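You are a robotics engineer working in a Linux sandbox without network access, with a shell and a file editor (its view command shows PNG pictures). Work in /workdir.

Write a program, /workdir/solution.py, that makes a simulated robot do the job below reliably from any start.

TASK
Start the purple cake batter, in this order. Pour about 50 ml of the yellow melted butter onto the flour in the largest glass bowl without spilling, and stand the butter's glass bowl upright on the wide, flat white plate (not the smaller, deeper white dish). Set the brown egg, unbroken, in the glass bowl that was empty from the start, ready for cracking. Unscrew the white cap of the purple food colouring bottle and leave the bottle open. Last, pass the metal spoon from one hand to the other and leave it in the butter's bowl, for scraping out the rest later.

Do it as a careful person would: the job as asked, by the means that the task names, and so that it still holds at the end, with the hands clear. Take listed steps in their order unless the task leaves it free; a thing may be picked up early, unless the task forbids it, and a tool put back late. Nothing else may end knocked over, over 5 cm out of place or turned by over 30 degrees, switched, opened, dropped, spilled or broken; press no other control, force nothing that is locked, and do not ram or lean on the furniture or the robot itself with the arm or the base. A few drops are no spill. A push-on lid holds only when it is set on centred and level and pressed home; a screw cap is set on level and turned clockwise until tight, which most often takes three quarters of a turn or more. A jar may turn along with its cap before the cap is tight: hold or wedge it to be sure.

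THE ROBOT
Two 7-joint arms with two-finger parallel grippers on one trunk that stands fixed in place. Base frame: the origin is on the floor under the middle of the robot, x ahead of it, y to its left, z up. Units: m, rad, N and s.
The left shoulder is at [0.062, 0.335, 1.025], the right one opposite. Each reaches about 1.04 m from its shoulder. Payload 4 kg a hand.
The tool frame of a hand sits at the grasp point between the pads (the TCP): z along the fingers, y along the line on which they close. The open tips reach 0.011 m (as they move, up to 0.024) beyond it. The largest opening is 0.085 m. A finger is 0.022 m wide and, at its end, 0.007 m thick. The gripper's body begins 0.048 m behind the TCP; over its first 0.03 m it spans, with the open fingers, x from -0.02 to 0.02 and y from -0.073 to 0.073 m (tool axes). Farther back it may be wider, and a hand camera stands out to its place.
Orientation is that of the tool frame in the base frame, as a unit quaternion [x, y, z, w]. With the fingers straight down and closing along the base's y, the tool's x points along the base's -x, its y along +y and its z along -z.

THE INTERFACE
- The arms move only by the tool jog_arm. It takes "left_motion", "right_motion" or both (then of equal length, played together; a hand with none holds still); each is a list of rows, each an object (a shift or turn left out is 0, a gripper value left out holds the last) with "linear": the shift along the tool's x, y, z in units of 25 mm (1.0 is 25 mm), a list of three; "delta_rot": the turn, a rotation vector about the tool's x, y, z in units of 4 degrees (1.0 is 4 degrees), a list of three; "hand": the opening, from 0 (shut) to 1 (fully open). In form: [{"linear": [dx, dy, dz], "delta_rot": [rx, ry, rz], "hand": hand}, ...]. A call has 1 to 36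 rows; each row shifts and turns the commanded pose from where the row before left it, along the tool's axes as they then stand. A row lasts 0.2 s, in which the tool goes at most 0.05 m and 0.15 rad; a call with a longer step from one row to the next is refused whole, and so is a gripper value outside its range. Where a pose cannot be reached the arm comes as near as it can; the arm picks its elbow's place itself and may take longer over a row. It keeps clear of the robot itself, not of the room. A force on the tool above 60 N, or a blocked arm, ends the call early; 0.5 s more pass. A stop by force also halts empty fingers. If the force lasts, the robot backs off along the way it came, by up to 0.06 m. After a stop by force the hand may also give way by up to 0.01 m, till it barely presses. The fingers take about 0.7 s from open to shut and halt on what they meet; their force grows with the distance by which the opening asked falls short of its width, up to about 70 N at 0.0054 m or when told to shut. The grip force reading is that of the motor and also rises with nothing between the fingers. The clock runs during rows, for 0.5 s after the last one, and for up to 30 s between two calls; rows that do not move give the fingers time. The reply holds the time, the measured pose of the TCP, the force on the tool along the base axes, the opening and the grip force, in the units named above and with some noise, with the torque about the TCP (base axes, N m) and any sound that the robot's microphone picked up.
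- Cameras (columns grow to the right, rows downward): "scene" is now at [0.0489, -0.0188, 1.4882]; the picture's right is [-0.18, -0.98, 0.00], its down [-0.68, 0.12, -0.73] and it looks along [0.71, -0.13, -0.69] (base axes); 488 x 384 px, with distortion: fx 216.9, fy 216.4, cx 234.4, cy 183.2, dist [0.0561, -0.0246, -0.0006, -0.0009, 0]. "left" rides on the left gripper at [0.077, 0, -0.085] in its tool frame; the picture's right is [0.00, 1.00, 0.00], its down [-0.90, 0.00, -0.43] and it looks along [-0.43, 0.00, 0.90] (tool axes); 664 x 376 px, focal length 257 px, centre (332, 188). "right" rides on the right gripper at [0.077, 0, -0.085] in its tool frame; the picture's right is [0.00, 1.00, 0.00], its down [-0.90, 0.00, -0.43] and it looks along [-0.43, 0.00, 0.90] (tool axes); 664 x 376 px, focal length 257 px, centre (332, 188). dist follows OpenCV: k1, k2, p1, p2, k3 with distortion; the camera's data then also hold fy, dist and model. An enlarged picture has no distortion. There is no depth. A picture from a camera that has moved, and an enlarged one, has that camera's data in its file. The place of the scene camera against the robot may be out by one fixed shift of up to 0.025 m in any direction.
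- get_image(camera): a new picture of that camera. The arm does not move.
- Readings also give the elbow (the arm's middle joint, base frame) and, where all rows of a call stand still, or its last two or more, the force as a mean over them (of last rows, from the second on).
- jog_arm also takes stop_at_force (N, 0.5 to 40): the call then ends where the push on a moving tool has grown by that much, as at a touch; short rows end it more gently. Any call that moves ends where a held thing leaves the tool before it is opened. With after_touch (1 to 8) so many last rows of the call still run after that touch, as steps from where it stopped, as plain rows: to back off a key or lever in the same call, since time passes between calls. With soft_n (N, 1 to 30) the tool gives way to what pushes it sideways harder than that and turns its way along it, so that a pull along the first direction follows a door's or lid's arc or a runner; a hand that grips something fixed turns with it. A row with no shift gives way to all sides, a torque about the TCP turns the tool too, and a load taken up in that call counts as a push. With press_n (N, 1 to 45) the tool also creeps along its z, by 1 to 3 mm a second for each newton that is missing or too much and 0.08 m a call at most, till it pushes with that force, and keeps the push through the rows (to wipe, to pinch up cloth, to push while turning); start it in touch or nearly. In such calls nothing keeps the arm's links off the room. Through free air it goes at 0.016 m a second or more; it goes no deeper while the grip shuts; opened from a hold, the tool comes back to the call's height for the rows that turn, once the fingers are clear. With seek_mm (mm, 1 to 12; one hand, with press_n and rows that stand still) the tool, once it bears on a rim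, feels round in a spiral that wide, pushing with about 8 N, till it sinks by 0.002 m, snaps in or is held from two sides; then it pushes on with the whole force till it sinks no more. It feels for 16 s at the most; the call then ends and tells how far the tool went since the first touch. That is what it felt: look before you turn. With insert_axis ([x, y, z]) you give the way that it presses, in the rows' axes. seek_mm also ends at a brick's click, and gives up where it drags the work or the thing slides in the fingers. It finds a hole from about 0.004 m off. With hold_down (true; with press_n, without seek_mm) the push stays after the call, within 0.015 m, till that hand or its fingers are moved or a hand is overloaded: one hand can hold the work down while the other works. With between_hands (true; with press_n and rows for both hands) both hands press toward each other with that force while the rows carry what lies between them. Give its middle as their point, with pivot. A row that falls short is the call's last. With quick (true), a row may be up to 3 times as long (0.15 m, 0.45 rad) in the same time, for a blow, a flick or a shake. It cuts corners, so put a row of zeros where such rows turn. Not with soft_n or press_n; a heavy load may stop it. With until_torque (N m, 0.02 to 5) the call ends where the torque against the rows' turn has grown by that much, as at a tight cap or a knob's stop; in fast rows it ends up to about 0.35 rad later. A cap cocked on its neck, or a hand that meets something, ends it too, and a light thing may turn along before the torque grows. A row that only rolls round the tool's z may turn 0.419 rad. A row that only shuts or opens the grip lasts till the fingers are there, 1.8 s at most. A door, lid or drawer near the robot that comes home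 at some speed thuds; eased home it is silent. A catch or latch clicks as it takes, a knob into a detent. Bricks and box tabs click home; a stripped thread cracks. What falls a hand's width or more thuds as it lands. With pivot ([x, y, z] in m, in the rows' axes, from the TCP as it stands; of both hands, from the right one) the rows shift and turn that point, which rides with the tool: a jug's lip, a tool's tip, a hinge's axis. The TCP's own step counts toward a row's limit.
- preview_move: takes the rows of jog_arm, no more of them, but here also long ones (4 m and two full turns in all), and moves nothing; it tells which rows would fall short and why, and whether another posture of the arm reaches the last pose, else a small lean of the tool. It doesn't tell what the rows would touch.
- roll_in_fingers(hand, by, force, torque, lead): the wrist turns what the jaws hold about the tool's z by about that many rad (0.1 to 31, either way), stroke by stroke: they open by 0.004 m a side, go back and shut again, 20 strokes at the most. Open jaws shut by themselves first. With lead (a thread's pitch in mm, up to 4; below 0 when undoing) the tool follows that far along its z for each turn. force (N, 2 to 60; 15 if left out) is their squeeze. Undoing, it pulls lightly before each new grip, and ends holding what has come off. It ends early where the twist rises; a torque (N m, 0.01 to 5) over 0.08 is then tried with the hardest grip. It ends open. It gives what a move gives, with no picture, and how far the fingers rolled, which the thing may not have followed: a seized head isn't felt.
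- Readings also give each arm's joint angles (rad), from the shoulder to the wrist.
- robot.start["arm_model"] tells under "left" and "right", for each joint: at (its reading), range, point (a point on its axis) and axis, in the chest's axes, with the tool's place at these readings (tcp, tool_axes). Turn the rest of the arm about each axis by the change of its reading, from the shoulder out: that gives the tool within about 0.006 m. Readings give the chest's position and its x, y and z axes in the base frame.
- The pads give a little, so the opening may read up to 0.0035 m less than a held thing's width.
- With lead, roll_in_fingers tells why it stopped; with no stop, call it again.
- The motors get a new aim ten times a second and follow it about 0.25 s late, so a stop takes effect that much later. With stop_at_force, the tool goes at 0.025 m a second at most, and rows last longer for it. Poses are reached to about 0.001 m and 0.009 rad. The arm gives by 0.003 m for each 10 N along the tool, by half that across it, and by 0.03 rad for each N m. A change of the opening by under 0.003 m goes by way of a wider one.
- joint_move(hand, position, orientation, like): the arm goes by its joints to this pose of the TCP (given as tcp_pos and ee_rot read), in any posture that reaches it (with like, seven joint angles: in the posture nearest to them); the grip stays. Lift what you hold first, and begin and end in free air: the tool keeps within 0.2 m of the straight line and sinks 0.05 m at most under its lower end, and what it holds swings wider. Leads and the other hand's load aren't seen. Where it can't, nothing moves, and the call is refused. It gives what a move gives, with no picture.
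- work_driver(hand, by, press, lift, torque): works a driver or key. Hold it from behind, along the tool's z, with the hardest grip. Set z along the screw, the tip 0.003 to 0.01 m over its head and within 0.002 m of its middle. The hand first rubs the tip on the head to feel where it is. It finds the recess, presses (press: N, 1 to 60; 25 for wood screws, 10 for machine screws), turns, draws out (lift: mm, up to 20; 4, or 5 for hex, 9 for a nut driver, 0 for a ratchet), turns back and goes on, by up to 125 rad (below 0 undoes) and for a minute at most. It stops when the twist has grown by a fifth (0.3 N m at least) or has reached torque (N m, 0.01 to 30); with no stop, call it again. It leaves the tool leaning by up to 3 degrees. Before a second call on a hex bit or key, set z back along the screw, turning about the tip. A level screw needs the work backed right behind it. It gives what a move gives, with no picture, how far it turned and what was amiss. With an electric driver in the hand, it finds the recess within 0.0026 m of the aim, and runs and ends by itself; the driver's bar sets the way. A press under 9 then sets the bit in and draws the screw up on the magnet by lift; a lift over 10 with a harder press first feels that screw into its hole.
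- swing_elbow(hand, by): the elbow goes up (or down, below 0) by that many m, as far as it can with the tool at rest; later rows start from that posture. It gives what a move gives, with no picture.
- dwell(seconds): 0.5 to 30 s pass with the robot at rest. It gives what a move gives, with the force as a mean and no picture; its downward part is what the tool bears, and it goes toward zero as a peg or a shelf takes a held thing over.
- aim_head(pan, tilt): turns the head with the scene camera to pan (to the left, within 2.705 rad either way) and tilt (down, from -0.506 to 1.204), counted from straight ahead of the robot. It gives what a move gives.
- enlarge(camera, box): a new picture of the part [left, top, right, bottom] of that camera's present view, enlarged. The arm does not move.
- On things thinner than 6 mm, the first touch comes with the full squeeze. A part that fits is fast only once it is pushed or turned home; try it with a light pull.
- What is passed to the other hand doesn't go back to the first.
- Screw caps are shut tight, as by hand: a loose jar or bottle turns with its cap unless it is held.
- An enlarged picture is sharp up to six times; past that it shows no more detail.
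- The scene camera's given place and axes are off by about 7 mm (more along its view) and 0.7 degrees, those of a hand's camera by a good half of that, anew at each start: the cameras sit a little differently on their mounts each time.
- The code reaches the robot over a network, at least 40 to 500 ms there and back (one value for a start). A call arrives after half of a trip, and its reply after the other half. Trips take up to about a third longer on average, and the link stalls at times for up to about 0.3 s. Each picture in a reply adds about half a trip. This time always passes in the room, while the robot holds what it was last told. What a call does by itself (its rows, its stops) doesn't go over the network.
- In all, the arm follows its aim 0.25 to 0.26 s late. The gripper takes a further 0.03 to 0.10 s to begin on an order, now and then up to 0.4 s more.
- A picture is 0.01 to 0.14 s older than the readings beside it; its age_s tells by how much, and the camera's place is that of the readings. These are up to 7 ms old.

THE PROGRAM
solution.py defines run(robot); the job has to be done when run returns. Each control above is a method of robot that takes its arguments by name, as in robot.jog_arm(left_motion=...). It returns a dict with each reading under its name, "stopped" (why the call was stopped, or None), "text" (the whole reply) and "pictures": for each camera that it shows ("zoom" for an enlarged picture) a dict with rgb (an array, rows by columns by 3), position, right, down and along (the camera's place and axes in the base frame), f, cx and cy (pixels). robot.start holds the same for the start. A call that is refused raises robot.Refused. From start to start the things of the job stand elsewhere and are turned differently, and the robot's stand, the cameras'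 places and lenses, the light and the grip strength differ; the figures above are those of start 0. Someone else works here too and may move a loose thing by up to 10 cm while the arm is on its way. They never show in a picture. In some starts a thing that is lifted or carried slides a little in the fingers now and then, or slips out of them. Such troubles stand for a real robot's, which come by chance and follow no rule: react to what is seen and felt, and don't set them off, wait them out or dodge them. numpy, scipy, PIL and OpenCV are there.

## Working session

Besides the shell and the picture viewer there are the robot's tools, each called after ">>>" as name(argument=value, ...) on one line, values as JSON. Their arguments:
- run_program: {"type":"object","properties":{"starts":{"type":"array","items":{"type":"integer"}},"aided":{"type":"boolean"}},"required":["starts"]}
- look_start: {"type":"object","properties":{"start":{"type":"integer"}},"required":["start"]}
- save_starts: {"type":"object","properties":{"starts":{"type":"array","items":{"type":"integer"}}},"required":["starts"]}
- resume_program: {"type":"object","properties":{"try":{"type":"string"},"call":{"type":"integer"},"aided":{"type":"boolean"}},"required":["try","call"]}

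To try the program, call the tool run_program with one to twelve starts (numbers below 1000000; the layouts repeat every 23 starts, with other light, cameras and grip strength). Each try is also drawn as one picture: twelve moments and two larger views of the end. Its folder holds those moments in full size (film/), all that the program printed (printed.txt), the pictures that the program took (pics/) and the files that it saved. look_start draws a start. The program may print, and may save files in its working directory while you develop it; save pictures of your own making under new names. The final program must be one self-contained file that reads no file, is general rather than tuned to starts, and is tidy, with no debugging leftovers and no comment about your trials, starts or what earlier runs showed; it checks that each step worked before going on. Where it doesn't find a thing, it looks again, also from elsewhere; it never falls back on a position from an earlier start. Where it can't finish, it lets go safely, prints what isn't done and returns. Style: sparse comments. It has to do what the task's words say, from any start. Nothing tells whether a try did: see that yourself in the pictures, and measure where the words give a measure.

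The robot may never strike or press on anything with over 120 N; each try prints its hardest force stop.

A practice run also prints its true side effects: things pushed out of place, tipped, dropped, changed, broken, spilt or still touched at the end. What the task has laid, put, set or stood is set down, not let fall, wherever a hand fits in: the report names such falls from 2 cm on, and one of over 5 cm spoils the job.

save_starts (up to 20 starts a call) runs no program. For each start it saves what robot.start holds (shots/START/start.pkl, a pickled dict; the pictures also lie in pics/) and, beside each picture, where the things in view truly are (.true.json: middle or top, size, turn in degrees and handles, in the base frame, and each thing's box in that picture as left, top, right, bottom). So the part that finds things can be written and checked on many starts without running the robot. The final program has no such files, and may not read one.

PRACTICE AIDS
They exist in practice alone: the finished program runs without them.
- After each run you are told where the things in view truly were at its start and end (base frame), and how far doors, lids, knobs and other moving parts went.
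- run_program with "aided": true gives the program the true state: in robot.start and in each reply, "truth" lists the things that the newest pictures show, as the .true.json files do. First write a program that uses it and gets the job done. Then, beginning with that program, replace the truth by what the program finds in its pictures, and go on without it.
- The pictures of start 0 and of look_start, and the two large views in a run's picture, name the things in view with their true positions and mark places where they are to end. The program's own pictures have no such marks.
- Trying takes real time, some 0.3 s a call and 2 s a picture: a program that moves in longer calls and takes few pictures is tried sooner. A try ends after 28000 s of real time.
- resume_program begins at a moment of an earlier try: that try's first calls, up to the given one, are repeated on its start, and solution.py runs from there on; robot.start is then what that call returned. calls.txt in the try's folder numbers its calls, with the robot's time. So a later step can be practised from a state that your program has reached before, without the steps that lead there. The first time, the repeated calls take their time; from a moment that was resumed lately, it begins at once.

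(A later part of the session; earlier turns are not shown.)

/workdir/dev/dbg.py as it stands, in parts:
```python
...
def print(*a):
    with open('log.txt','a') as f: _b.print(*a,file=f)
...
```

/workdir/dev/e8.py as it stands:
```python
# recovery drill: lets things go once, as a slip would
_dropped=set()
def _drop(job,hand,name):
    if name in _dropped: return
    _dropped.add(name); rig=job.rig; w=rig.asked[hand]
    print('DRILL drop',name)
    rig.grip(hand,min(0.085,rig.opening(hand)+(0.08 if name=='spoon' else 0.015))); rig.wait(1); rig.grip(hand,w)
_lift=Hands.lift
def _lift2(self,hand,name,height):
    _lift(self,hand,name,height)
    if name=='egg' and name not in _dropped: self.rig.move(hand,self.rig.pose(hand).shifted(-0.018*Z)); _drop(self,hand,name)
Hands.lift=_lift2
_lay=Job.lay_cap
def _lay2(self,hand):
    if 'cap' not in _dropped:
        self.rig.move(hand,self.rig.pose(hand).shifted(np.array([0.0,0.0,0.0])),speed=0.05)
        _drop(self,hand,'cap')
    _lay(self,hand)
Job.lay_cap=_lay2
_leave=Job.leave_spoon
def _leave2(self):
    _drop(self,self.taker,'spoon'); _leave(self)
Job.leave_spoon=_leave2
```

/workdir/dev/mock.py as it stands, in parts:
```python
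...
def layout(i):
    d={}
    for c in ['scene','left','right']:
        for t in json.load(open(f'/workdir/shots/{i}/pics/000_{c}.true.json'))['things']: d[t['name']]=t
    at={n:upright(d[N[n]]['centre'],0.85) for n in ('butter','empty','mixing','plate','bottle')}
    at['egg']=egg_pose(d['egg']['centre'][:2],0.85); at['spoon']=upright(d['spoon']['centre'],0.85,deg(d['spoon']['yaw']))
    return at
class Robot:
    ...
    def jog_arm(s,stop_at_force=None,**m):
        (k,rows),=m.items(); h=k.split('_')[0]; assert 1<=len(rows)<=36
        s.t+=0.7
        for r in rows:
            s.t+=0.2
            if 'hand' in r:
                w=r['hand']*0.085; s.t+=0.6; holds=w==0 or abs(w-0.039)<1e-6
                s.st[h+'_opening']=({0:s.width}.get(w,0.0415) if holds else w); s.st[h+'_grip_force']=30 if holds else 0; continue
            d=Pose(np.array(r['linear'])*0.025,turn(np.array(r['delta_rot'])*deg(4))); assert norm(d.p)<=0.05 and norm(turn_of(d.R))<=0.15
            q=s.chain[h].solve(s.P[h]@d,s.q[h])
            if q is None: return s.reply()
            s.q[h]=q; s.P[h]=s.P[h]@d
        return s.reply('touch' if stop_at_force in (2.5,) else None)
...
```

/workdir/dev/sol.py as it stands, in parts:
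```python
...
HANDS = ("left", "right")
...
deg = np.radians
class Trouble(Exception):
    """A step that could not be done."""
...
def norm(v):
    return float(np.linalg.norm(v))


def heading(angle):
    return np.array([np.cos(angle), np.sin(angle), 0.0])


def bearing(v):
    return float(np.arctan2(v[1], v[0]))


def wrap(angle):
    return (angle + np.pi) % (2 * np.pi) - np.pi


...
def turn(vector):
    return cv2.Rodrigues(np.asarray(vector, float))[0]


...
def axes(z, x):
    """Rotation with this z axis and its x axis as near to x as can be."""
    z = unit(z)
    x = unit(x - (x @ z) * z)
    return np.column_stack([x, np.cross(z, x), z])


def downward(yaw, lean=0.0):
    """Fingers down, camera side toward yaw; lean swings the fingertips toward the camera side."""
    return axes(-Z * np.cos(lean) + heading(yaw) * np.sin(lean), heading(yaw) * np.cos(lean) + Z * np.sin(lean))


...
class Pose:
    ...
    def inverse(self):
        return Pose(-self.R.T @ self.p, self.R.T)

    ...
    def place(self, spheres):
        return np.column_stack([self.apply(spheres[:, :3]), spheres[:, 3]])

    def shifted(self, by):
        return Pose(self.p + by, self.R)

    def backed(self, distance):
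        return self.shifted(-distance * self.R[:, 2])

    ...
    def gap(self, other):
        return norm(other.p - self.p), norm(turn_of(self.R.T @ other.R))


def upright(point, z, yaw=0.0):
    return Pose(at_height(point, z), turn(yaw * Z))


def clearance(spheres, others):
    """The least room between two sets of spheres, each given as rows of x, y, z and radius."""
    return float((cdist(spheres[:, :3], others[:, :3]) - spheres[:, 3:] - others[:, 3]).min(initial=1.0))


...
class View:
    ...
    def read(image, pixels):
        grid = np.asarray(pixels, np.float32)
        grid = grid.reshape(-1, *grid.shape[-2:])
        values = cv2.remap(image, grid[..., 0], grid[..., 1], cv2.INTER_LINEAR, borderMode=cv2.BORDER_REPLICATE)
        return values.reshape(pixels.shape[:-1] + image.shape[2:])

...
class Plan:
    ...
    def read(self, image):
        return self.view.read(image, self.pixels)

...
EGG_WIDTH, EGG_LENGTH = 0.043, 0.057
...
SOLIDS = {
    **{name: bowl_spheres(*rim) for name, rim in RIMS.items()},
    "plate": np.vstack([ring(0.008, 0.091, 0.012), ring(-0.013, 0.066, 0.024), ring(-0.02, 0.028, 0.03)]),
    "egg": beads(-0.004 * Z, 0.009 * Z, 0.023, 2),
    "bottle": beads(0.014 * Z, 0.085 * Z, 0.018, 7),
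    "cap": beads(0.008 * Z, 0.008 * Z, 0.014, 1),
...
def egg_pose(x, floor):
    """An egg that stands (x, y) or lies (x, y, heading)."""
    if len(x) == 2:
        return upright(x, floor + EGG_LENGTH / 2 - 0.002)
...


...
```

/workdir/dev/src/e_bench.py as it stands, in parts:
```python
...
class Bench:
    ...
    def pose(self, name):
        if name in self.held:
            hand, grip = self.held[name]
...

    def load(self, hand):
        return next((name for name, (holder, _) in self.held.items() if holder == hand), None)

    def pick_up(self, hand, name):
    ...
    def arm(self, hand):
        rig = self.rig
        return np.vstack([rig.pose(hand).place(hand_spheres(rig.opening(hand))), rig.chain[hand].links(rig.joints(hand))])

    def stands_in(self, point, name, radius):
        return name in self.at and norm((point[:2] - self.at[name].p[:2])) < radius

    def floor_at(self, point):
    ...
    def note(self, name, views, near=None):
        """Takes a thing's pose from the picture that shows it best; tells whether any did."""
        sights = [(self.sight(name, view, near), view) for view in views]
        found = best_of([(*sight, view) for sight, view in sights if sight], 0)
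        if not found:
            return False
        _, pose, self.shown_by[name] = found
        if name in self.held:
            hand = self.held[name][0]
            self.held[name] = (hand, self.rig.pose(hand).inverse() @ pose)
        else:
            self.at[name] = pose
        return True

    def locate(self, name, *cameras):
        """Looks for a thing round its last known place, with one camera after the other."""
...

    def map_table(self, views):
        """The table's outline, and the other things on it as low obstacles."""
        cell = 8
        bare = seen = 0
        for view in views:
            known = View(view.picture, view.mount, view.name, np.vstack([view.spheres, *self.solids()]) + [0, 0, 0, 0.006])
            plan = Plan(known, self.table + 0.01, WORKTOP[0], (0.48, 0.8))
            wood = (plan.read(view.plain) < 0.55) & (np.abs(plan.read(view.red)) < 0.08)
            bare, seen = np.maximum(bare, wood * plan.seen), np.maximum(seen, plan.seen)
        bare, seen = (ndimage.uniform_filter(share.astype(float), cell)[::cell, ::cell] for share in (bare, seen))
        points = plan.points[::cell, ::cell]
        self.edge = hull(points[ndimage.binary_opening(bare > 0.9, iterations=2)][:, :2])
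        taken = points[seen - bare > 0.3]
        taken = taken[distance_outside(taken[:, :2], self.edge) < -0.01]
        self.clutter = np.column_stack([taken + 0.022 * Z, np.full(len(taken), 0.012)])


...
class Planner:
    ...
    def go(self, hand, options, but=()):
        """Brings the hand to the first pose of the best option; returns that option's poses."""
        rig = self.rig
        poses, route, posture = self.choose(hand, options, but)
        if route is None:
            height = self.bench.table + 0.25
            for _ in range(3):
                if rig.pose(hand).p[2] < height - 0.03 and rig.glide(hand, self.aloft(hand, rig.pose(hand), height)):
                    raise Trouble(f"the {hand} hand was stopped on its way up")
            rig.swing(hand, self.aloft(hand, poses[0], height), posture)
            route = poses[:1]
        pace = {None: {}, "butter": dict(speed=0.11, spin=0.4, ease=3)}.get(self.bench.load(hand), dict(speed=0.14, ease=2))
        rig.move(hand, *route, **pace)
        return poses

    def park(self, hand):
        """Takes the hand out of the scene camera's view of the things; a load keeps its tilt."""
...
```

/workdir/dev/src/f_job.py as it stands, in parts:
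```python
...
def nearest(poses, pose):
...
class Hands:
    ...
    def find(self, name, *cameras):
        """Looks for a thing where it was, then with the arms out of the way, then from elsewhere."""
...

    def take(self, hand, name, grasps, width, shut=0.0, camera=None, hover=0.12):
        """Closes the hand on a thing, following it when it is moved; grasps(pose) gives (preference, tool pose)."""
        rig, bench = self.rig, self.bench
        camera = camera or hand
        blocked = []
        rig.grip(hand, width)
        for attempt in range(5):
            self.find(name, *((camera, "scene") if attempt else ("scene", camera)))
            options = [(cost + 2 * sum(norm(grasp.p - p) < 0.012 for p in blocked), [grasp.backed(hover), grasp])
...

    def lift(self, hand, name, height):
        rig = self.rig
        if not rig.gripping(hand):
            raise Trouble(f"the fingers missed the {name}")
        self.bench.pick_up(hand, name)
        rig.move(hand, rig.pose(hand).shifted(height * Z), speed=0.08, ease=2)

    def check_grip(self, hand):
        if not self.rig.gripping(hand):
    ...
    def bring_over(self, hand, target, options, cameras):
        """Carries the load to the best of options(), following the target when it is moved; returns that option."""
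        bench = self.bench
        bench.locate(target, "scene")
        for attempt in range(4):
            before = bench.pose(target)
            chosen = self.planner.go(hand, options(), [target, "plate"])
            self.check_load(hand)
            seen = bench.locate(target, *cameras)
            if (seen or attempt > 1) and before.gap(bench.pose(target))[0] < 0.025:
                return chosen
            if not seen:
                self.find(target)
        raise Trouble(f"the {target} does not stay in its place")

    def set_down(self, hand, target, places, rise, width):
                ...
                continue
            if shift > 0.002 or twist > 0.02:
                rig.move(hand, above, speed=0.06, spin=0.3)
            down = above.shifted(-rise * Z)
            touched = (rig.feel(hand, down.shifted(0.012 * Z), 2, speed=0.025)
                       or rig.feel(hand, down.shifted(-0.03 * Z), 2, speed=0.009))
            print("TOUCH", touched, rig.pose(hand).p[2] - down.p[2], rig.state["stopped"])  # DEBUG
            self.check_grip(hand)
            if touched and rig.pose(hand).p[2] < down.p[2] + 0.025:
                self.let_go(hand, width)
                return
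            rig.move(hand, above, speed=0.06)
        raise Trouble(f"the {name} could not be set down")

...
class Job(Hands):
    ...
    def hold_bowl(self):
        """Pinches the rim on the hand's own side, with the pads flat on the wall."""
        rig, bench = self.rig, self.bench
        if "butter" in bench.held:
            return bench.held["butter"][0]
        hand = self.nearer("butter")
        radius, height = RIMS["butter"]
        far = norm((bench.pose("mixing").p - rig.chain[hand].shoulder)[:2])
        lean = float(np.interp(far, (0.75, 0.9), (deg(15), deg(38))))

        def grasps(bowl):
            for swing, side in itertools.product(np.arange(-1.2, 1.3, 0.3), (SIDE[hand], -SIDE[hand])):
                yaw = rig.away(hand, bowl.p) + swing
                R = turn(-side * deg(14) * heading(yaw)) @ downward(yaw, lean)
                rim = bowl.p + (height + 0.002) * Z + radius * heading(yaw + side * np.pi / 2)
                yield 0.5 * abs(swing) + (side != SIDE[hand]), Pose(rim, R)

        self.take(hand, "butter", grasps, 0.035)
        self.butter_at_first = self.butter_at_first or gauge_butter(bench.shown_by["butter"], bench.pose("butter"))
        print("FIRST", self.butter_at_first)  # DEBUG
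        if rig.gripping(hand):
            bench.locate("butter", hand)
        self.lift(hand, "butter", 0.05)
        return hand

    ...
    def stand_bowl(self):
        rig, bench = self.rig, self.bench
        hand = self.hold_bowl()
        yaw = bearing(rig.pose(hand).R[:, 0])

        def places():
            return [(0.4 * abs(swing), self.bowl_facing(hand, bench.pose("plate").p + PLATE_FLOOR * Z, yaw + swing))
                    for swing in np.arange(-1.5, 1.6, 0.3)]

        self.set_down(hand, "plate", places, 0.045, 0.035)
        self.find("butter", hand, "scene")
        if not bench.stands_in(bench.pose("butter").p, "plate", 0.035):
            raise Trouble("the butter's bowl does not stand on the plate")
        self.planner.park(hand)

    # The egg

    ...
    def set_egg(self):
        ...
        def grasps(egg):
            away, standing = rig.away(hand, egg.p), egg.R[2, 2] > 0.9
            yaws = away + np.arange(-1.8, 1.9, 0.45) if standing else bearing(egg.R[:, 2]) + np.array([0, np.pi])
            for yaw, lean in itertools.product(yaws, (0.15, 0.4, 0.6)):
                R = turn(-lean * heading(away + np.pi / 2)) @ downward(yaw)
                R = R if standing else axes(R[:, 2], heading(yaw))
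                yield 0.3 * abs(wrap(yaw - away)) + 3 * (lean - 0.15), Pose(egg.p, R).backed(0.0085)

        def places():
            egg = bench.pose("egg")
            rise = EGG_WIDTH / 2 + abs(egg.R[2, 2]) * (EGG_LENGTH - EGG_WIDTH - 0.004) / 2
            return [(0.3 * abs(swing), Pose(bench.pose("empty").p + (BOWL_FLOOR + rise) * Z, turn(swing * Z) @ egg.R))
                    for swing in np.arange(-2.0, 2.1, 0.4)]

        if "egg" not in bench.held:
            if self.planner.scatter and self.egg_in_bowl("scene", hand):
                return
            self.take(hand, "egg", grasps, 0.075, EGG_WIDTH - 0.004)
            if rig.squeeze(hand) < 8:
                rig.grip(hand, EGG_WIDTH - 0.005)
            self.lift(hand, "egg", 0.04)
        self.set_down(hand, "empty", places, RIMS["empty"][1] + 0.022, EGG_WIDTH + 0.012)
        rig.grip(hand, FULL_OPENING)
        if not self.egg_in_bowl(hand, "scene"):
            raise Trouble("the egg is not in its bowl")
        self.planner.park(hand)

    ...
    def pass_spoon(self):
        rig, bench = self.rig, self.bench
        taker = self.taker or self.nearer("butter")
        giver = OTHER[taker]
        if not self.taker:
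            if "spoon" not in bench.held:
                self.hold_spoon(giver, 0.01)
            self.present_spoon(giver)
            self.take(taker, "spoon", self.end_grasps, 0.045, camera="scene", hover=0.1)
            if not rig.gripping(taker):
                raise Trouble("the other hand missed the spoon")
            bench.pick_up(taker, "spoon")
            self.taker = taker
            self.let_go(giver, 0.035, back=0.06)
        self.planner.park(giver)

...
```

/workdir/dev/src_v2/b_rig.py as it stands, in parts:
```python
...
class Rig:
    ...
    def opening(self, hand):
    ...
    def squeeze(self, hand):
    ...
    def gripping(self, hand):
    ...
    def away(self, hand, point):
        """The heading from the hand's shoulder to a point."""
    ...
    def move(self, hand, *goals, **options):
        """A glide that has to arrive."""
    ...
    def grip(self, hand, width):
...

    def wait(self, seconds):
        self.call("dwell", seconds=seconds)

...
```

```bash
cd /workdir/dev; python3 - <<'EOF'
def sub(path,a,b):
    s=open(path).read(); assert s.count(a)==1,(path,a,s.count(a)); open(path,'w').write(s.replace(a,b))
sub('src/b_rig.py','''    def wait(self, seconds):''','''    def pinch(self, hand, width):
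        """Closes from this width in small steps till the fingers hold lightly."""
        for _ in range(10):
            self.grip(hand, width)
            if self.squeeze(hand) > 8:
                return
            width -= 0.0031 if self.squeeze(hand) < 1.5 else 0.0013

    def wait(self, seconds):''')
sub('src/e_bench.py','''        _, pose, self.shown_by[name] = found
        if name in self.held:
            hand = self.held[name][0]
            self.held[name] = (hand, self.rig.pose(hand).inverse() @ pose)
        else:
            self.at[name] = pose
        return True
''','''        _, pose, self.shown_by[name] = found
        self.settle(name, pose)
        return True
''')
sub('src/e_bench.py','''    def load(self, hand):''','''    def settle(self, name, pose):
        if name in self.held:
            hand = self.held[name][0]
            self.held[name] = (hand, self.rig.pose(hand).inverse() @ pose)
        else:
            self.at[name] = pose

    def load(self, hand):''')
s=open('src/f_job.py').read()
a=s.index('    def take(self'); b=s.index('    def lift(self')
s=s[:a]+'''    def reach_for(self, hand, name, grasps, width, camera=None, hover=0.12):
        """Brings the open fingers round a thing, following it when it is moved; grasps(pose) gives (preference, tool pose)."""
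        rig, bench = self.rig, self.bench
        camera = camera or hand
        blocked = []
        rig.grip(hand, width)
        for attempt in range(5):
            self.find(name, *((camera, "scene") if attempt else ("scene", camera)))
            options = [(cost + 2 * sum(norm(grasp.p - p) < 0.012 for p in blocked), [grasp.backed(hover), grasp])
                       for cost, grasp in grasps(bench.pose(name))]
            start, grasp = self.planner.go(hand, options, [name])
            for here, there in ((hover, 0.06), (0.06, 0), (0, None)):
                known = bench.pose(name)
                seen = bench.locate(name, camera)
                planned, grasp = grasp, nearest([g for _, g in grasps(bench.pose(name))], grasp)
                shift, twist = planned.gap(grasp)
                print("TAKE", name, here, seen, round(shift, 4), round(twist, 3))  # DEBUG
                if there is None:
                    # The fingers hide too much now for more than a check.
                    if shift < (0.015 if attempt else 0.007) and twist < 0.15:
                        bench.settle(name, known)
                        return
                elif shift > 0.025 or twist > 0.3 or not (seen or bench.locate(name, "scene")):
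                    break
                elif there:
                    rig.move(hand, grasp.backed(here), grasp.backed(there), speed=0.1)
                else:
                    if shift > 0.002:
                        rig.move(hand, grasp.backed(here), speed=0.05)
                    if rig.feel(hand, grasp, 4, speed=0.025):
                        blocked.append(grasp.p)
                        break
            rig.move(hand, rig.pose(hand).backed(max(0, (rig.pose(hand).p - start.p) @ start.R[:, 2])), speed=0.1)
        raise Trouble(f"the {name} could not be reached")

    def take(self, hand, name, *arguments, **options):
        self.reach_for(hand, name, *arguments, **options)
        if name == "egg":
            self.rig.pinch(hand, EGG_LENGTH - 0.002)
        else:
            self.rig.grip(hand, 0)
        if not self.rig.gripping(hand):
            raise Trouble(f"the {hand} hand missed the {name}")

'''+s[b:]
open('src/f_job.py','w').write(s)
sub('src/f_job.py','''        rig = self.rig
        if not rig.gripping(hand):
            raise Trouble(f"the fingers missed the {name}")
        self.bench.pick_up(hand, name)
        rig.move(hand, rig.pose(hand).shifted(height * Z), speed=0.08, ease=2)
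''','''        self.bench.pick_up(hand, name)
        self.rig.move(hand, self.rig.pose(hand).shifted(height * Z), speed=0.08, ease=2)
        self.check_grip(hand)
''')
sub('src/f_job.py','''        if rig.gripping(hand):
            bench.locate("butter", hand)
''','''        bench.locate("butter", hand)
''')
sub('src/f_job.py','''            away, standing = rig.away(hand, egg.p), egg.R[2, 2] > 0.9
            yaws = away + np.arange(-1.8, 1.9, 0.45) if standing else bearing(egg.R[:, 2]) + np.array([0, np.pi])
            for yaw, lean in itertools.product(yaws, (0.15, 0.4, 0.6)):
                R = turn(-lean * heading(away + np.pi / 2)) @ downward(yaw)
                R = R if standing else axes(R[:, 2], heading(yaw))
                yield 0.3 * abs(wrap(yaw - away)) + 3 * (lean - 0.15), Pose(egg.p, R).backed(0.0085)
''','''            away = rig.away(hand, egg.p)
            for swing, lean in itertools.product(np.arange(-1.8, 1.9, 0.45), (0.15, 0.4, 0.6)):
                R = turn(-lean * heading(away + np.pi / 2)) @ downward(away + swing)
                lengthwise = (R[:, 1] @ egg.R[:, 2]) ** 2
                yield 0.3 * abs(swing) + 3 * (lean - 0.15) + 5 * lengthwise, Pose(egg.p, R).backed(0.0085)
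''')
sub('src/f_job.py','''            self.take(hand, "egg", grasps, 0.075, EGG_WIDTH - 0.004)
            if rig.squeeze(hand) < 8:
                rig.grip(hand, EGG_WIDTH - 0.005)
''','''            self.take(hand, "egg", grasps, 0.075)
''')
sub('src/f_job.py','RIMS["empty"][1] + 0.022, EGG_WIDTH + 0.012)','RIMS["empty"][1] + 0.022, rig.opening(hand) + 0.013)')
sub('src/f_job.py','''        if not rig.gripping(hand):
            raise Trouble("the fingers missed the bottle")
''','')
sub('src/f_job.py','''            if not rig.gripping(taker):
                raise Trouble("the other hand missed the spoon")
''','')
EOF
grep -n "wrap(" src/*.py; grep -n "holds=" mock.py; sed -i "s/holds=w==0 or abs(w-0.039)<1e-6/holds=w==0 or abs(w-0.0395)<1e-6/" mock.py
python3 build.py e8.py
cat > t15.py <<'EOF'
# can a lying egg be reached wherever it has rolled?
from mock import *
import mock
rng=np.random.default_rng(int(sys.argv[1])); bad=0;n=0
for i in range(12):
  for k in range(4):
    robot=Robot(i); at=layout(i); job=Job(robot); b=job.bench
    sol.print=lambda *a:None
    at['butter']=upright(at['plate'].p,0.857)
    for _ in range(100):
        p=egg_pose([*(at['egg'].p+rng.uniform(0.02,0.12)*heading(rng.uniform(0,6.3)))[:2],rng.uniform(0,6.3)],0.85)
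        if i==9 and k==0: p=egg_pose([0.598,-0.041,deg(float(sys.argv[2]))],0.85); break
        if p.p[0]>0.33 and all(clearance(p.place(SOLIDS['egg']),o.place(SOLIDS[m]))>0.002 for m,o in at.items() if m!='egg'): break
    at['egg']=p; room=min((clearance(p.place(SOLIDS['egg']),o.place(SOLIDS[m])),m) for m,o in at.items() if m!='egg')
    for h in HANDS: job.planner.park(h)
    b.at=at; b.locate=lambda *a:True; robot.width=0.04
    feel=job.rig.feel
    job.rig.feel=lambda hand,goal,force,speed=0.01: (feel(hand,goal.shifted(0.03*Z),force,speed),True)[1] if force==2 and speed<0.02 else feel(hand,goal,force,speed)
    n+=1
    try: job.set_egg()
    except Trouble as t: bad+=1; builtins.print(i,k,p.p,room,t,b.held.keys())
builtins.print(bad,n)
EOF
python3 t15.py 1 20 > o1.txt 2>&1 & python3 t15.py 2 110 > o2.txt 2>&1; wait; cat o1.txt o2.txt
```

```text
src/a_geom.py:43:def wrap(angle):
29:                w=r['hand']*0.085; s.t+=0.6; holds=w==0 or abs(w-0.039)<1e-6
built 1856 lines
0 48
0 48
```

```bash
cd /workdir/dev; python3 - <<'EOF'
def sub(path,a,b):
    s=open(path).read(); assert s.count(a)==1,(path,a,s.count(a)); open(path,'w').write(s.replace(a,b))
sub('src/a_geom.py','''def wrap(angle):
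    return (angle + np.pi) % (2 * np.pi) - np.pi


''','')
sub('src/e_bench.py','''    def map_table(self, views):''','''    def has_moved(self, name, *cameras):
        """Whether a partly hidden thing is clearly seen elsewhere; if not, its known pose stays."""
        known = self.pose(name)
        if self.locate(name, *cameras) and known.gap(self.pose(name))[0] > 0.015:
            return True
        self.settle(name, known)
        return False

    def map_table(self, views):''')
sub('src/f_job.py','''        for _ in range(3):
            if target:
                self.bring_over(''','''        for attempt in range(4):
            if target:
                self.bring_over(''')
sub('src/f_job.py','''            if touched and rig.pose(hand).p[2] < down.p[2] + 0.025:
''','''            missed = target and attempt < 2 and bench.has_moved(target, "scene", hand)
            if touched and not missed and rig.pose(hand).p[2] < down.p[2] + 0.025:
''')
sub('src/f_job.py','''        self.find("butter", hand, "scene")
        if not bench.stands_in(bench.pose("butter").p, "plate", 0.035):
            raise Trouble("the butter's bowl does not stand on the plate")
        self.planner.park(hand)
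''','''        self.find("butter", hand, "scene")
        self.planner.park(hand)
        bench.has_moved("plate", "scene")
        if not bench.stands_in(bench.pose("butter").p, "plate", 0.035):
            raise Trouble("the butter's bowl does not stand on the plate")
''')
EOF
python3 build.py e8.py; python3 mock.py 0 5
```

```text
built 1862 lines
0 None sim 251 cpu 6 swings 2 looks 46 r0.11 r0.63 r0.3 r0.0 r0.05 l0.0 l0.06 l0.5 r0.56 l-1.44 l4.32 l0.5 r0.4 l0.0 l0.69 r0.0 l0.0 r0.19 r0.5 []
5 None sim 276 cpu 6 swings 5 looks 46 r0.0 r0.49 r0.29 r0.27 r0.05 l0.0 l0.06 l0.5 l0.87 r-1.04 r6.4 r2.23 l0.05 l0.0 l1.04 r2.5S l2.5S r0.56 r2.5S []
```

>>> run_program(starts=[193,168,253,279,303,328,353,379], aided=true)

```text
start 193: the program ran to its end; ended at 480 s after 265 calls; force stops 0; side effects: none; picture: runs/015_start193/film.png
truly, at the start (base frame, m): glass butter bowl middle [0.716, -0.361, 0.878], turned 179.0 degrees; large glass mixing bowl middle [0.807, -0.094, 0.895], turned 1.0 degrees; side plate middle [0.437, -0.265, 0.86], turned 93.0 degrees; egg middle [0.574, -0.021, 0.878], turned -68.0 degrees; spare glass bowl middle [0.679, 0.194, 0.88], turned -16.0 degrees; food colouring bottle middle [0.648, 0.029, 0.898], turned -162.0 degrees; spoon middle [0.426, -0.053, 0.859], turned -152.0 degrees; bottle cap middle [0.648, 0.029, 0.941], turned -162.0 degrees
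truly, at the end (base frame, m): glass butter bowl middle [0.442, -0.264, 0.885], turned -160.0 degrees; large glass mixing bowl middle [0.807, -0.094, 0.895], turned 1.0 degrees; side plate middle [0.437, -0.265, 0.86], turned 93.0 degrees; egg middle [0.681, 0.191, 0.875], turned 20.0 degrees; spare glass bowl middle [0.679, 0.194, 0.88], turned -16.0 degrees; food colouring bottle middle [0.645, 0.026, 0.898], turned -142.0 degrees; spoon middle [0.416, -0.307, 0.907], turned 63.0 degrees
truly, parts that move: kitchen scale tare button slides from 0 (shut) to 2 (open) mm: -0 at the start, -0 to -0 on the way, -0 at the end; fast button slides from 0 (shut) to 3 (open) mm: -0 at the start, -0 to -0 on the way, -0 at the end; slow button slides from 0 (shut) to 3 (open) mm: -0 at the start, -0 to -0 on the way, -0 at the end; kitchen timer dial turns from 0 (shut) to 355 (open) degrees: 0 at the start, 0 to 0 on the way, 0 at the end

start 168: the program ran to its end; ended at 399 s after 200 calls; force stops 0; side effects: none; picture: runs/015_start168/film.png
truly, at the start (base frame, m): glass butter bowl middle [0.799, -0.241, 0.878], turned -169.0 degrees; large glass mixing bowl middle [0.833, -0.024, 0.895], turned 4.0 degrees; side plate middle [0.551, -0.433, 0.86], turned 0.0 degrees; egg middle [0.504, 0.195, 0.878], turned -80.0 degrees; spare glass bowl middle [0.677, 0.365, 0.88], turned -97.0 degrees; food colouring bottle middle [0.642, 0.073, 0.898], turned 105.0 degrees; spoon middle [0.523, -0.016, 0.859], turned -45.0 degrees; bottle cap middle [0.642, 0.073, 0.941], turned 105.0 degrees
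truly, at the end (base frame, m): glass butter bowl middle [0.552, -0.433, 0.885], turned -167.0 degrees; large glass mixing bowl middle [0.833, -0.024, 0.895], turned 4.0 degrees; side plate middle [0.551, -0.433, 0.86], turned 0.0 degrees; egg middle [0.677, 0.366, 0.874], turned -112.0 degrees; spare glass bowl middle [0.677, 0.365, 0.88], turned -97.0 degrees; food colouring bottle middle [0.64, 0.074, 0.898], turned 105.0 degrees; spoon middle [0.513, -0.467, 0.908], turned 49.0 degrees
truly, parts that move: kitchen scale tare button slides from 0 (shut) to 2 (open) mm: -0 at the start, -0 to -0 on the way, -0 at the end; kitchen timer dial turns from 0 (shut) to 355 (open) degrees: 0 at the start, 0 to 0 on the way, 0 at the end; slow button slides from 0 (shut) to 3 (open) mm: -0 at the start, -0 to -0 on the way, -0 at the end; fast button slides from 0 (shut) to 3 (open) mm: -0 at the start, -0 to -0 on the way, -0 at the end

start 253: the program ran to its end; ended at 457 s after 261 calls; force stops 0; side effects: none; picture: runs/015_start253/film.png
truly, at the start (base frame, m): glass butter bowl middle [0.72, -0.375, 0.878], turned -65.0 degrees; large glass mixing bowl middle [0.823, -0.092, 0.895], turned 104.0 degrees; side plate middle [0.488, -0.359, 0.86], turned -71.0 degrees; egg middle [0.562, 0.322, 0.878], turned -130.0 degrees; spare glass bowl middle [0.664, 0.166, 0.88], turned 97.0 degrees; food colouring bottle middle [0.543, 0.071, 0.898], turned -150.0 degrees; spoon middle [0.42, -0.106, 0.859], turned 4.0 degrees; bottle cap middle [0.543, 0.071, 0.941], turned -150.0 degrees
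truly, at the end (base frame, m): glass butter bowl middle [0.487, -0.359, 0.885], turned -59.0 degrees; large glass mixing bowl middle [0.823, -0.092, 0.895], turned 104.0 degrees; side plate middle [0.488, -0.359, 0.86], turned -71.0 degrees; egg middle [0.662, 0.166, 0.875], turned -98.0 degrees; spare glass bowl middle [0.664, 0.166, 0.88], turned 97.0 degrees; food colouring bottle middle [0.543, 0.071, 0.898], turned -152.0 degrees; spoon middle [0.46, -0.401, 0.908], turned 64.0 degrees
truly, parts that move: kitchen scale tare button slides from 0 (shut) to 2 (open) mm: -0 at the start, -0 to -0 on the way, -0 at the end; fast button slides from 0 (shut) to 3 (open) mm: -0 at the start, -0 to -0 on the way, -0 at the end; slow button slides from 0 (shut) to 3 (open) mm: -0 at the start, -0 to -0 on the way, -0 at the end; kitchen timer dial turns from 0 (shut) to 355 (open) degrees: 0 at the start, 0 to 0 on the way, 0 at the end

start 279: the program ran to its end; ended at 520 s after 245 calls; force stops 0; side effects: none; picture: runs/015_start279/film.png
truly, at the start (base frame, m): glass butter bowl middle [0.74, -0.199, 0.878], turned 48.0 degrees; large glass mixing bowl middle [0.8, 0.001, 0.895], turned -90.0 degrees; side plate middle [0.468, -0.31, 0.86], turned -10.0 degrees; egg middle [0.532, 0.022, 0.878], turned 106.0 degrees; spare glass bowl middle [0.668, 0.344, 0.88], turned 57.0 degrees; food colouring bottle middle [0.566, 0.116, 0.898], turned -168.0 degrees; spoon middle [0.434, -0.051, 0.859], turned -77.0 degrees; bottle cap middle [0.566, 0.116, 0.941], turned -168.0 degrees
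truly, at the end (base frame, m): glass butter bowl middle [0.47, -0.312, 0.885], turned 43.0 degrees; large glass mixing bowl middle [0.8, 0.001, 0.895], turned -90.0 degrees; side plate middle [0.468, -0.31, 0.86], turned -10.0 degrees; egg middle [0.668, 0.346, 0.874], turned 25.0 degrees; spare glass bowl middle [0.668, 0.344, 0.88], turned 57.0 degrees; food colouring bottle middle [0.564, 0.117, 0.898], turned -154.0 degrees; spoon middle [0.44, -0.354, 0.908], turned 64.0 degrees
truly, parts that move: kitchen scale tare button slides from 0 (shut) to 2 (open) mm: -0 at the start, -0 to -0 on the way, -0 at the end; kitchen timer dial turns from 0 (shut) to 355 (open) degrees: 0 at the start, 0 to 0 on the way, 0 at the end

start 303: the program ran to its end; ended at 552 s after 326 calls; force stops 0; side effects: none; picture: runs/015_start303/film.png
truly, at the start (base frame, m): glass butter bowl middle [0.688, -0.314, 0.878], turned 53.0 degrees; large glass mixing bowl middle [0.72, -0.079, 0.895], turned 84.0 degrees; side plate middle [0.44, -0.371, 0.86], turned -169.0 degrees; egg middle [0.328, 0.066, 0.878], turned 102.0 degrees; spare glass bowl middle [0.608, 0.333, 0.88], turned 4.0 degrees; food colouring bottle middle [0.574, -0.13, 0.898], turned -41.0 degrees; spoon middle [0.479, -0.022, 0.859], turned 112.0 degrees; bottle cap middle [0.574, -0.13, 0.941], turned -41.0 degrees
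truly, at the end (base frame, m): glass butter bowl middle [0.442, -0.369, 0.885], turned 91.0 degrees; large glass mixing bowl middle [0.72, -0.079, 0.895], turned 84.0 degrees; side plate middle [0.44, -0.371, 0.86], turned -169.0 degrees; egg middle [0.607, 0.335, 0.874], turned 177.0 degrees; spare glass bowl middle [0.608, 0.333, 0.88], turned 4.0 degrees; food colouring bottle middle [0.572, -0.135, 0.898], turned -25.0 degrees; spoon middle [0.414, -0.411, 0.908], turned 62.0 degrees
truly, parts that move: kitchen scale tare button slides from 0 (shut) to 2 (open) mm: -0 at the start, -0 to -0 on the way, -0 at the end; kitchen timer dial turns from 0 (shut) to 355 (open) degrees: 0 at the start, 0 to 0 on the way, 0 at the end; fast button slides from 0 (shut) to 3 (open) mm: -0 at the start, -0 to -0 on the way, -0 at the end; slow button slides from 0 (shut) to 3 (open) mm: -0 at the start, -0 to -0 on the way, -0 at the end

start 328: the program ran to its end; ended at 605 s after 290 calls; force stops 0; side effects: spoon was dropped, not set down; picture: runs/015_start328/film.png
truly, at the start (base frame, m): glass butter bowl middle [0.668, -0.196, 0.878], turned 179.0 degrees; large glass mixing bowl middle [0.713, -0.002, 0.895], turned -97.0 degrees; side plate middle [0.432, -0.416, 0.86], turned 25.0 degrees; egg middle [0.507, 0.127, 0.878], turned 137.0 degrees; spare glass bowl middle [0.571, 0.384, 0.88], turned -171.0 degrees; food colouring bottle middle [0.476, -0.007, 0.898], turned 129.0 degrees; spoon middle [0.402, 0.008, 0.859], turned 98.0 degrees; bottle cap middle [0.476, -0.007, 0.941], turned 129.0 degrees
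truly, at the end (base frame, m): glass butter bowl middle [0.437, -0.42, 0.885], turned -148.0 degrees; large glass mixing bowl middle [0.713, -0.002, 0.895], turned -97.0 degrees; side plate middle [0.432, -0.416, 0.86], turned 25.0 degrees; egg middle [0.572, 0.385, 0.874], turned -117.0 degrees; spare glass bowl middle [0.571, 0.385, 0.88], turned -171.0 degrees; food colouring bottle middle [0.479, -0.006, 0.898], turned 134.0 degrees; spoon middle [0.439, 0.015, 0.859], turned 95.0 degrees
truly, parts that move: kitchen scale tare button slides from 0 (shut) to 2 (open) mm: -0 at the start, -0 to -0 on the way, -0 at the end; slow button slides from 0 (shut) to 3 (open) mm: -0 at the start, -0 to -0 on the way, -0 at the end; kitchen timer dial turns from 0 (shut) to 355 (open) degrees: 0 at the start, 0 to 0 on the way, 0 at the end

start 353: the program ran to its end; ended at 511 s after 250 calls; force stops 0; side effects: none; picture: runs/015_start353/film.png
truly, at the start (base frame, m): glass butter bowl middle [0.684, -0.199, 0.878], turned 108.0 degrees; large glass mixing bowl middle [0.744, 0.021, 0.895], turned 78.0 degrees; side plate middle [0.416, -0.362, 0.86], turned 155.0 degrees; egg middle [0.405, 0.467, 0.878], turned 16.0 degrees; spare glass bowl middle [0.604, 0.32, 0.88], turned -68.0 degrees; food colouring bottle middle [0.39, -0.03, 0.898], turned 23.0 degrees; spoon middle [0.408, 0.133, 0.859], turned 87.0 degrees; bottle cap middle [0.39, -0.03, 0.941], turned 23.0 degrees
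truly, at the end (base frame, m): glass butter bowl middle [0.416, -0.365, 0.885], turned 125.0 degrees; large glass mixing bowl middle [0.744, 0.021, 0.895], turned 78.0 degrees; side plate middle [0.416, -0.362, 0.86], turned 155.0 degrees; egg middle [0.604, 0.318, 0.875], turned 57.0 degrees; spare glass bowl middle [0.604, 0.32, 0.88], turned -68.0 degrees; food colouring bottle middle [0.389, -0.027, 0.898], turned 45.0 degrees; spoon middle [0.375, -0.398, 0.908], turned 50.0 degrees
truly, parts that move: kitchen scale tare button slides from 0 (shut) to 2 (open) mm: -0 at the start, -0 to -0 on the way, -0 at the end; kitchen timer dial turns from 0 (shut) to 355 (open) degrees: 0 at the start, 0 to 0 on the way, 0 at the end

start 379: the program ran to its end; ended at 341 s after 173 calls; force stops 0; side effects: egg broken; spilled 41 ml or g; something was spilt; picture: runs/015_start379/film.png
truly, at the start (base frame, m): glass butter bowl middle [0.708, -0.327, 0.878], turned -1.0 degrees; large glass mixing bowl middle [0.827, -0.104, 0.895], turned 13.0 degrees; side plate middle [0.517, -0.344, 0.86], turned 88.0 degrees; egg middle [0.401, 0.113, 0.878], turned -27.0 degrees; spare glass bowl middle [0.632, 0.375, 0.88], turned 24.0 degrees; food colouring bottle middle [0.642, -0.132, 0.898], turned -32.0 degrees; spoon middle [0.561, -0.002, 0.859], turned -92.0 degrees; bottle cap middle [0.642, -0.132, 0.941], turned -32.0 degrees
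truly, at the end (base frame, m): glass butter bowl middle [0.519, -0.345, 0.885], turned 1.0 degrees; large glass mixing bowl middle [0.827, -0.104, 0.895], turned 13.0 degrees; side plate middle [0.517, -0.344, 0.86], turned 88.0 degrees; spare glass bowl middle [0.632, 0.375, 0.88], turned 24.0 degrees; food colouring bottle middle [0.642, -0.132, 0.898], turned -32.0 degrees; spoon middle [0.561, -0.002, 0.859], turned -92.0 degrees
truly, parts that move: kitchen scale tare button slides from 0 (shut) to 2 (open) mm: -0 at the start, -0 to -0 on the way, -0 at the end; fast button slides from 0 (shut) to 3 (open) mm: -0 at the start, -0 to -0 on the way, -0 at the end; slow button slides from 0 (shut) to 3 (open) mm: -0 at the start, -0 to -0 on the way, -0 at the end; kitchen timer dial turns from 0 (shut) to 355 (open) degrees: 0 at the start, 0 to 0 on the way, 0 at the end
```

```bash
cd /workdir; for r in runs/015_*; do echo "##### $r"; grep -E "^(Trying|DRILL|Not done|All done|The |   text)" $r/log.txt | cut -c1-150 | uniq | tr '\n' ';'; echo; grep -E "^(FIRST|BUTTER)" $r/log.txt | awk '{printf "%.0f ",$2}'; echo; grep -A2 -E "^TOUCH" $r/log.txt | grep -E "note" | sed -E 's/ at .*ERR/ ERR/; s/ true.*//; s/ +t=[0-9.]+ pic[0-9]+ note//' | tr '\n' ';'; echo; grep "note plate" $r/log.txt | tail -1 | sed -E 's/ at .*ERR/ ERR/; s/ true.*//'; done
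```

```text
##### runs/015_start168
DRILL drop egg;Trying to set the egg in the empty bowl: the egg slipped out;DRILL drop cap;Trying to open the bottle: the cap slipped out;   text 155 ['heard: thud'];DRILL drop spoon;All done.;
78 78 29 
 plate scene True ERR [-0.4  0.2  0.2]; empty scene True ERR [-0.5  1.2  0.2]; butter scene True ERR [ 1.4 -2.2 -0.3];
  t=157.2 pic66 note plate scene True ERR [-0.3 -0.2  0.2]
##### runs/015_start193
DRILL drop egg;Trying to set the egg in the empty bowl: the egg slipped out;DRILL drop cap;Trying to open the bottle: the cap slipped out;DRILL drop spoon;All done.;
81 81 28 
 plate scene True ERR [ 0.7 -0.6  0.6]; empty scene True ERR [ 0.  -0.7  0.6]; butter scene False; butter right False;
  t=140.7 pic66 note plate scene True ERR [ 0.8 -1.   0.6]
##### runs/015_start253
Trying to set the egg in the empty bowl: the left hand missed the egg;DRILL drop egg;Trying to set the egg in the empty bowl: the egg slipped out;DRILL drop cap;Trying to open the bottle: the cap slipped out;DRILL drop spoon;All done.;
81 79 33 
 plate scene True ERR [-0.7  0.  -0.2]; empty scene True ERR [-0.7 -0.3 -0.2]; butter scene True ERR [-0.1 -0.3  0.3];
  t=140.8 pic67 note plate scene True ERR [-1.  -0.5 -0.2]
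##### runs/015_start279
DRILL drop egg;Trying to set the egg in the empty bowl: the egg slipped out;DRILL drop cap;Trying to open the bottle: the cap slipped out;DRILL drop spoon;All done.;
79 80 28 
 plate scene True ERR [-0.9  0.6  0.3]; empty scene True ERR [-0.2  0.3  0.3]; butter scene True ERR [-0.2 -0.8  0.8];
  t=164.5 pic68 note plate scene True ERR [-0.8  0.4  0.3]
##### runs/015_start303
DRILL drop egg;Trying to set the egg in the empty bowl: the egg slipped out;DRILL drop cap;Trying to open the bottle: the cap slipped out;Trying to open the bottle: the bottle could not be reached;   text 226 ['the left forearm leant on something, up to 16 N'];Trying to pass the spoon: the left hand missed the spoon;DRILL drop spoon;All done.;
81 77 28 
 plate scene True ERR [ 1.1 -0.3 -0.1]; empty scene True ERR [ 0.7 -0.5 -0.1]; butter scene True ERR [ 0.8 -0.9  0.4];
  t=137.3 pic69 note plate scene True ERR [ 1.1 -0.5 -0.1]
##### runs/015_start328
Trying to set the egg in the empty bowl: the left hand missed the egg;DRILL drop egg;Trying to set the egg in the empty bowl: the egg slipped out;DRILL drop cap;Trying to open the bottle: the cap slipped out;DRILL drop spoon;Trying to leave the spoon in the butter's bowl: the spoon slipped out;Trying to leave the spoon in the butter's bowl: the right hand missed the spoon;Not done: leave the spoon in the butter's bowl;
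78 70 29 
 plate scene True ERR [-0.4 -1.1  0.3]; empty scene True ERR [-0.6  1.   0.3];
  t=165.2 pic67 note plate scene True ERR [-0.3 -1.4  0.3]
##### runs/015_start353
DRILL drop egg;Trying to set the egg in the empty bowl: the egg slipped out;DRILL drop cap;Trying to open the bottle: the cap slipped out;DRILL drop spoon;All done.;
80 80 31 
 plate scene True ERR [ 0.4 -0.9 -0.5]; empty scene True ERR [-1.1 -0.2 -0.5]; butter scene True ERR [ 1.  -1.3 -0. ];
  t=156.3 pic66 note plate scene True ERR [ 0.4 -0.9 -0.5]
##### runs/015_start379
DRILL drop egg;Trying to set the egg in the empty bowl: the egg slipped out;Trying to set the egg in the empty bowl: the egg is not to be seen;Not done: set the egg in the empty bowl; open the bottle; pass the spoon; leave the spoon in the butter's bowl;
80 80 31 
 plate scene True ERR [-0.1  0.4  0. ];
  t=163.6 pic66 note plate scene True ERR [-0.1 -0.3  0. ]
```

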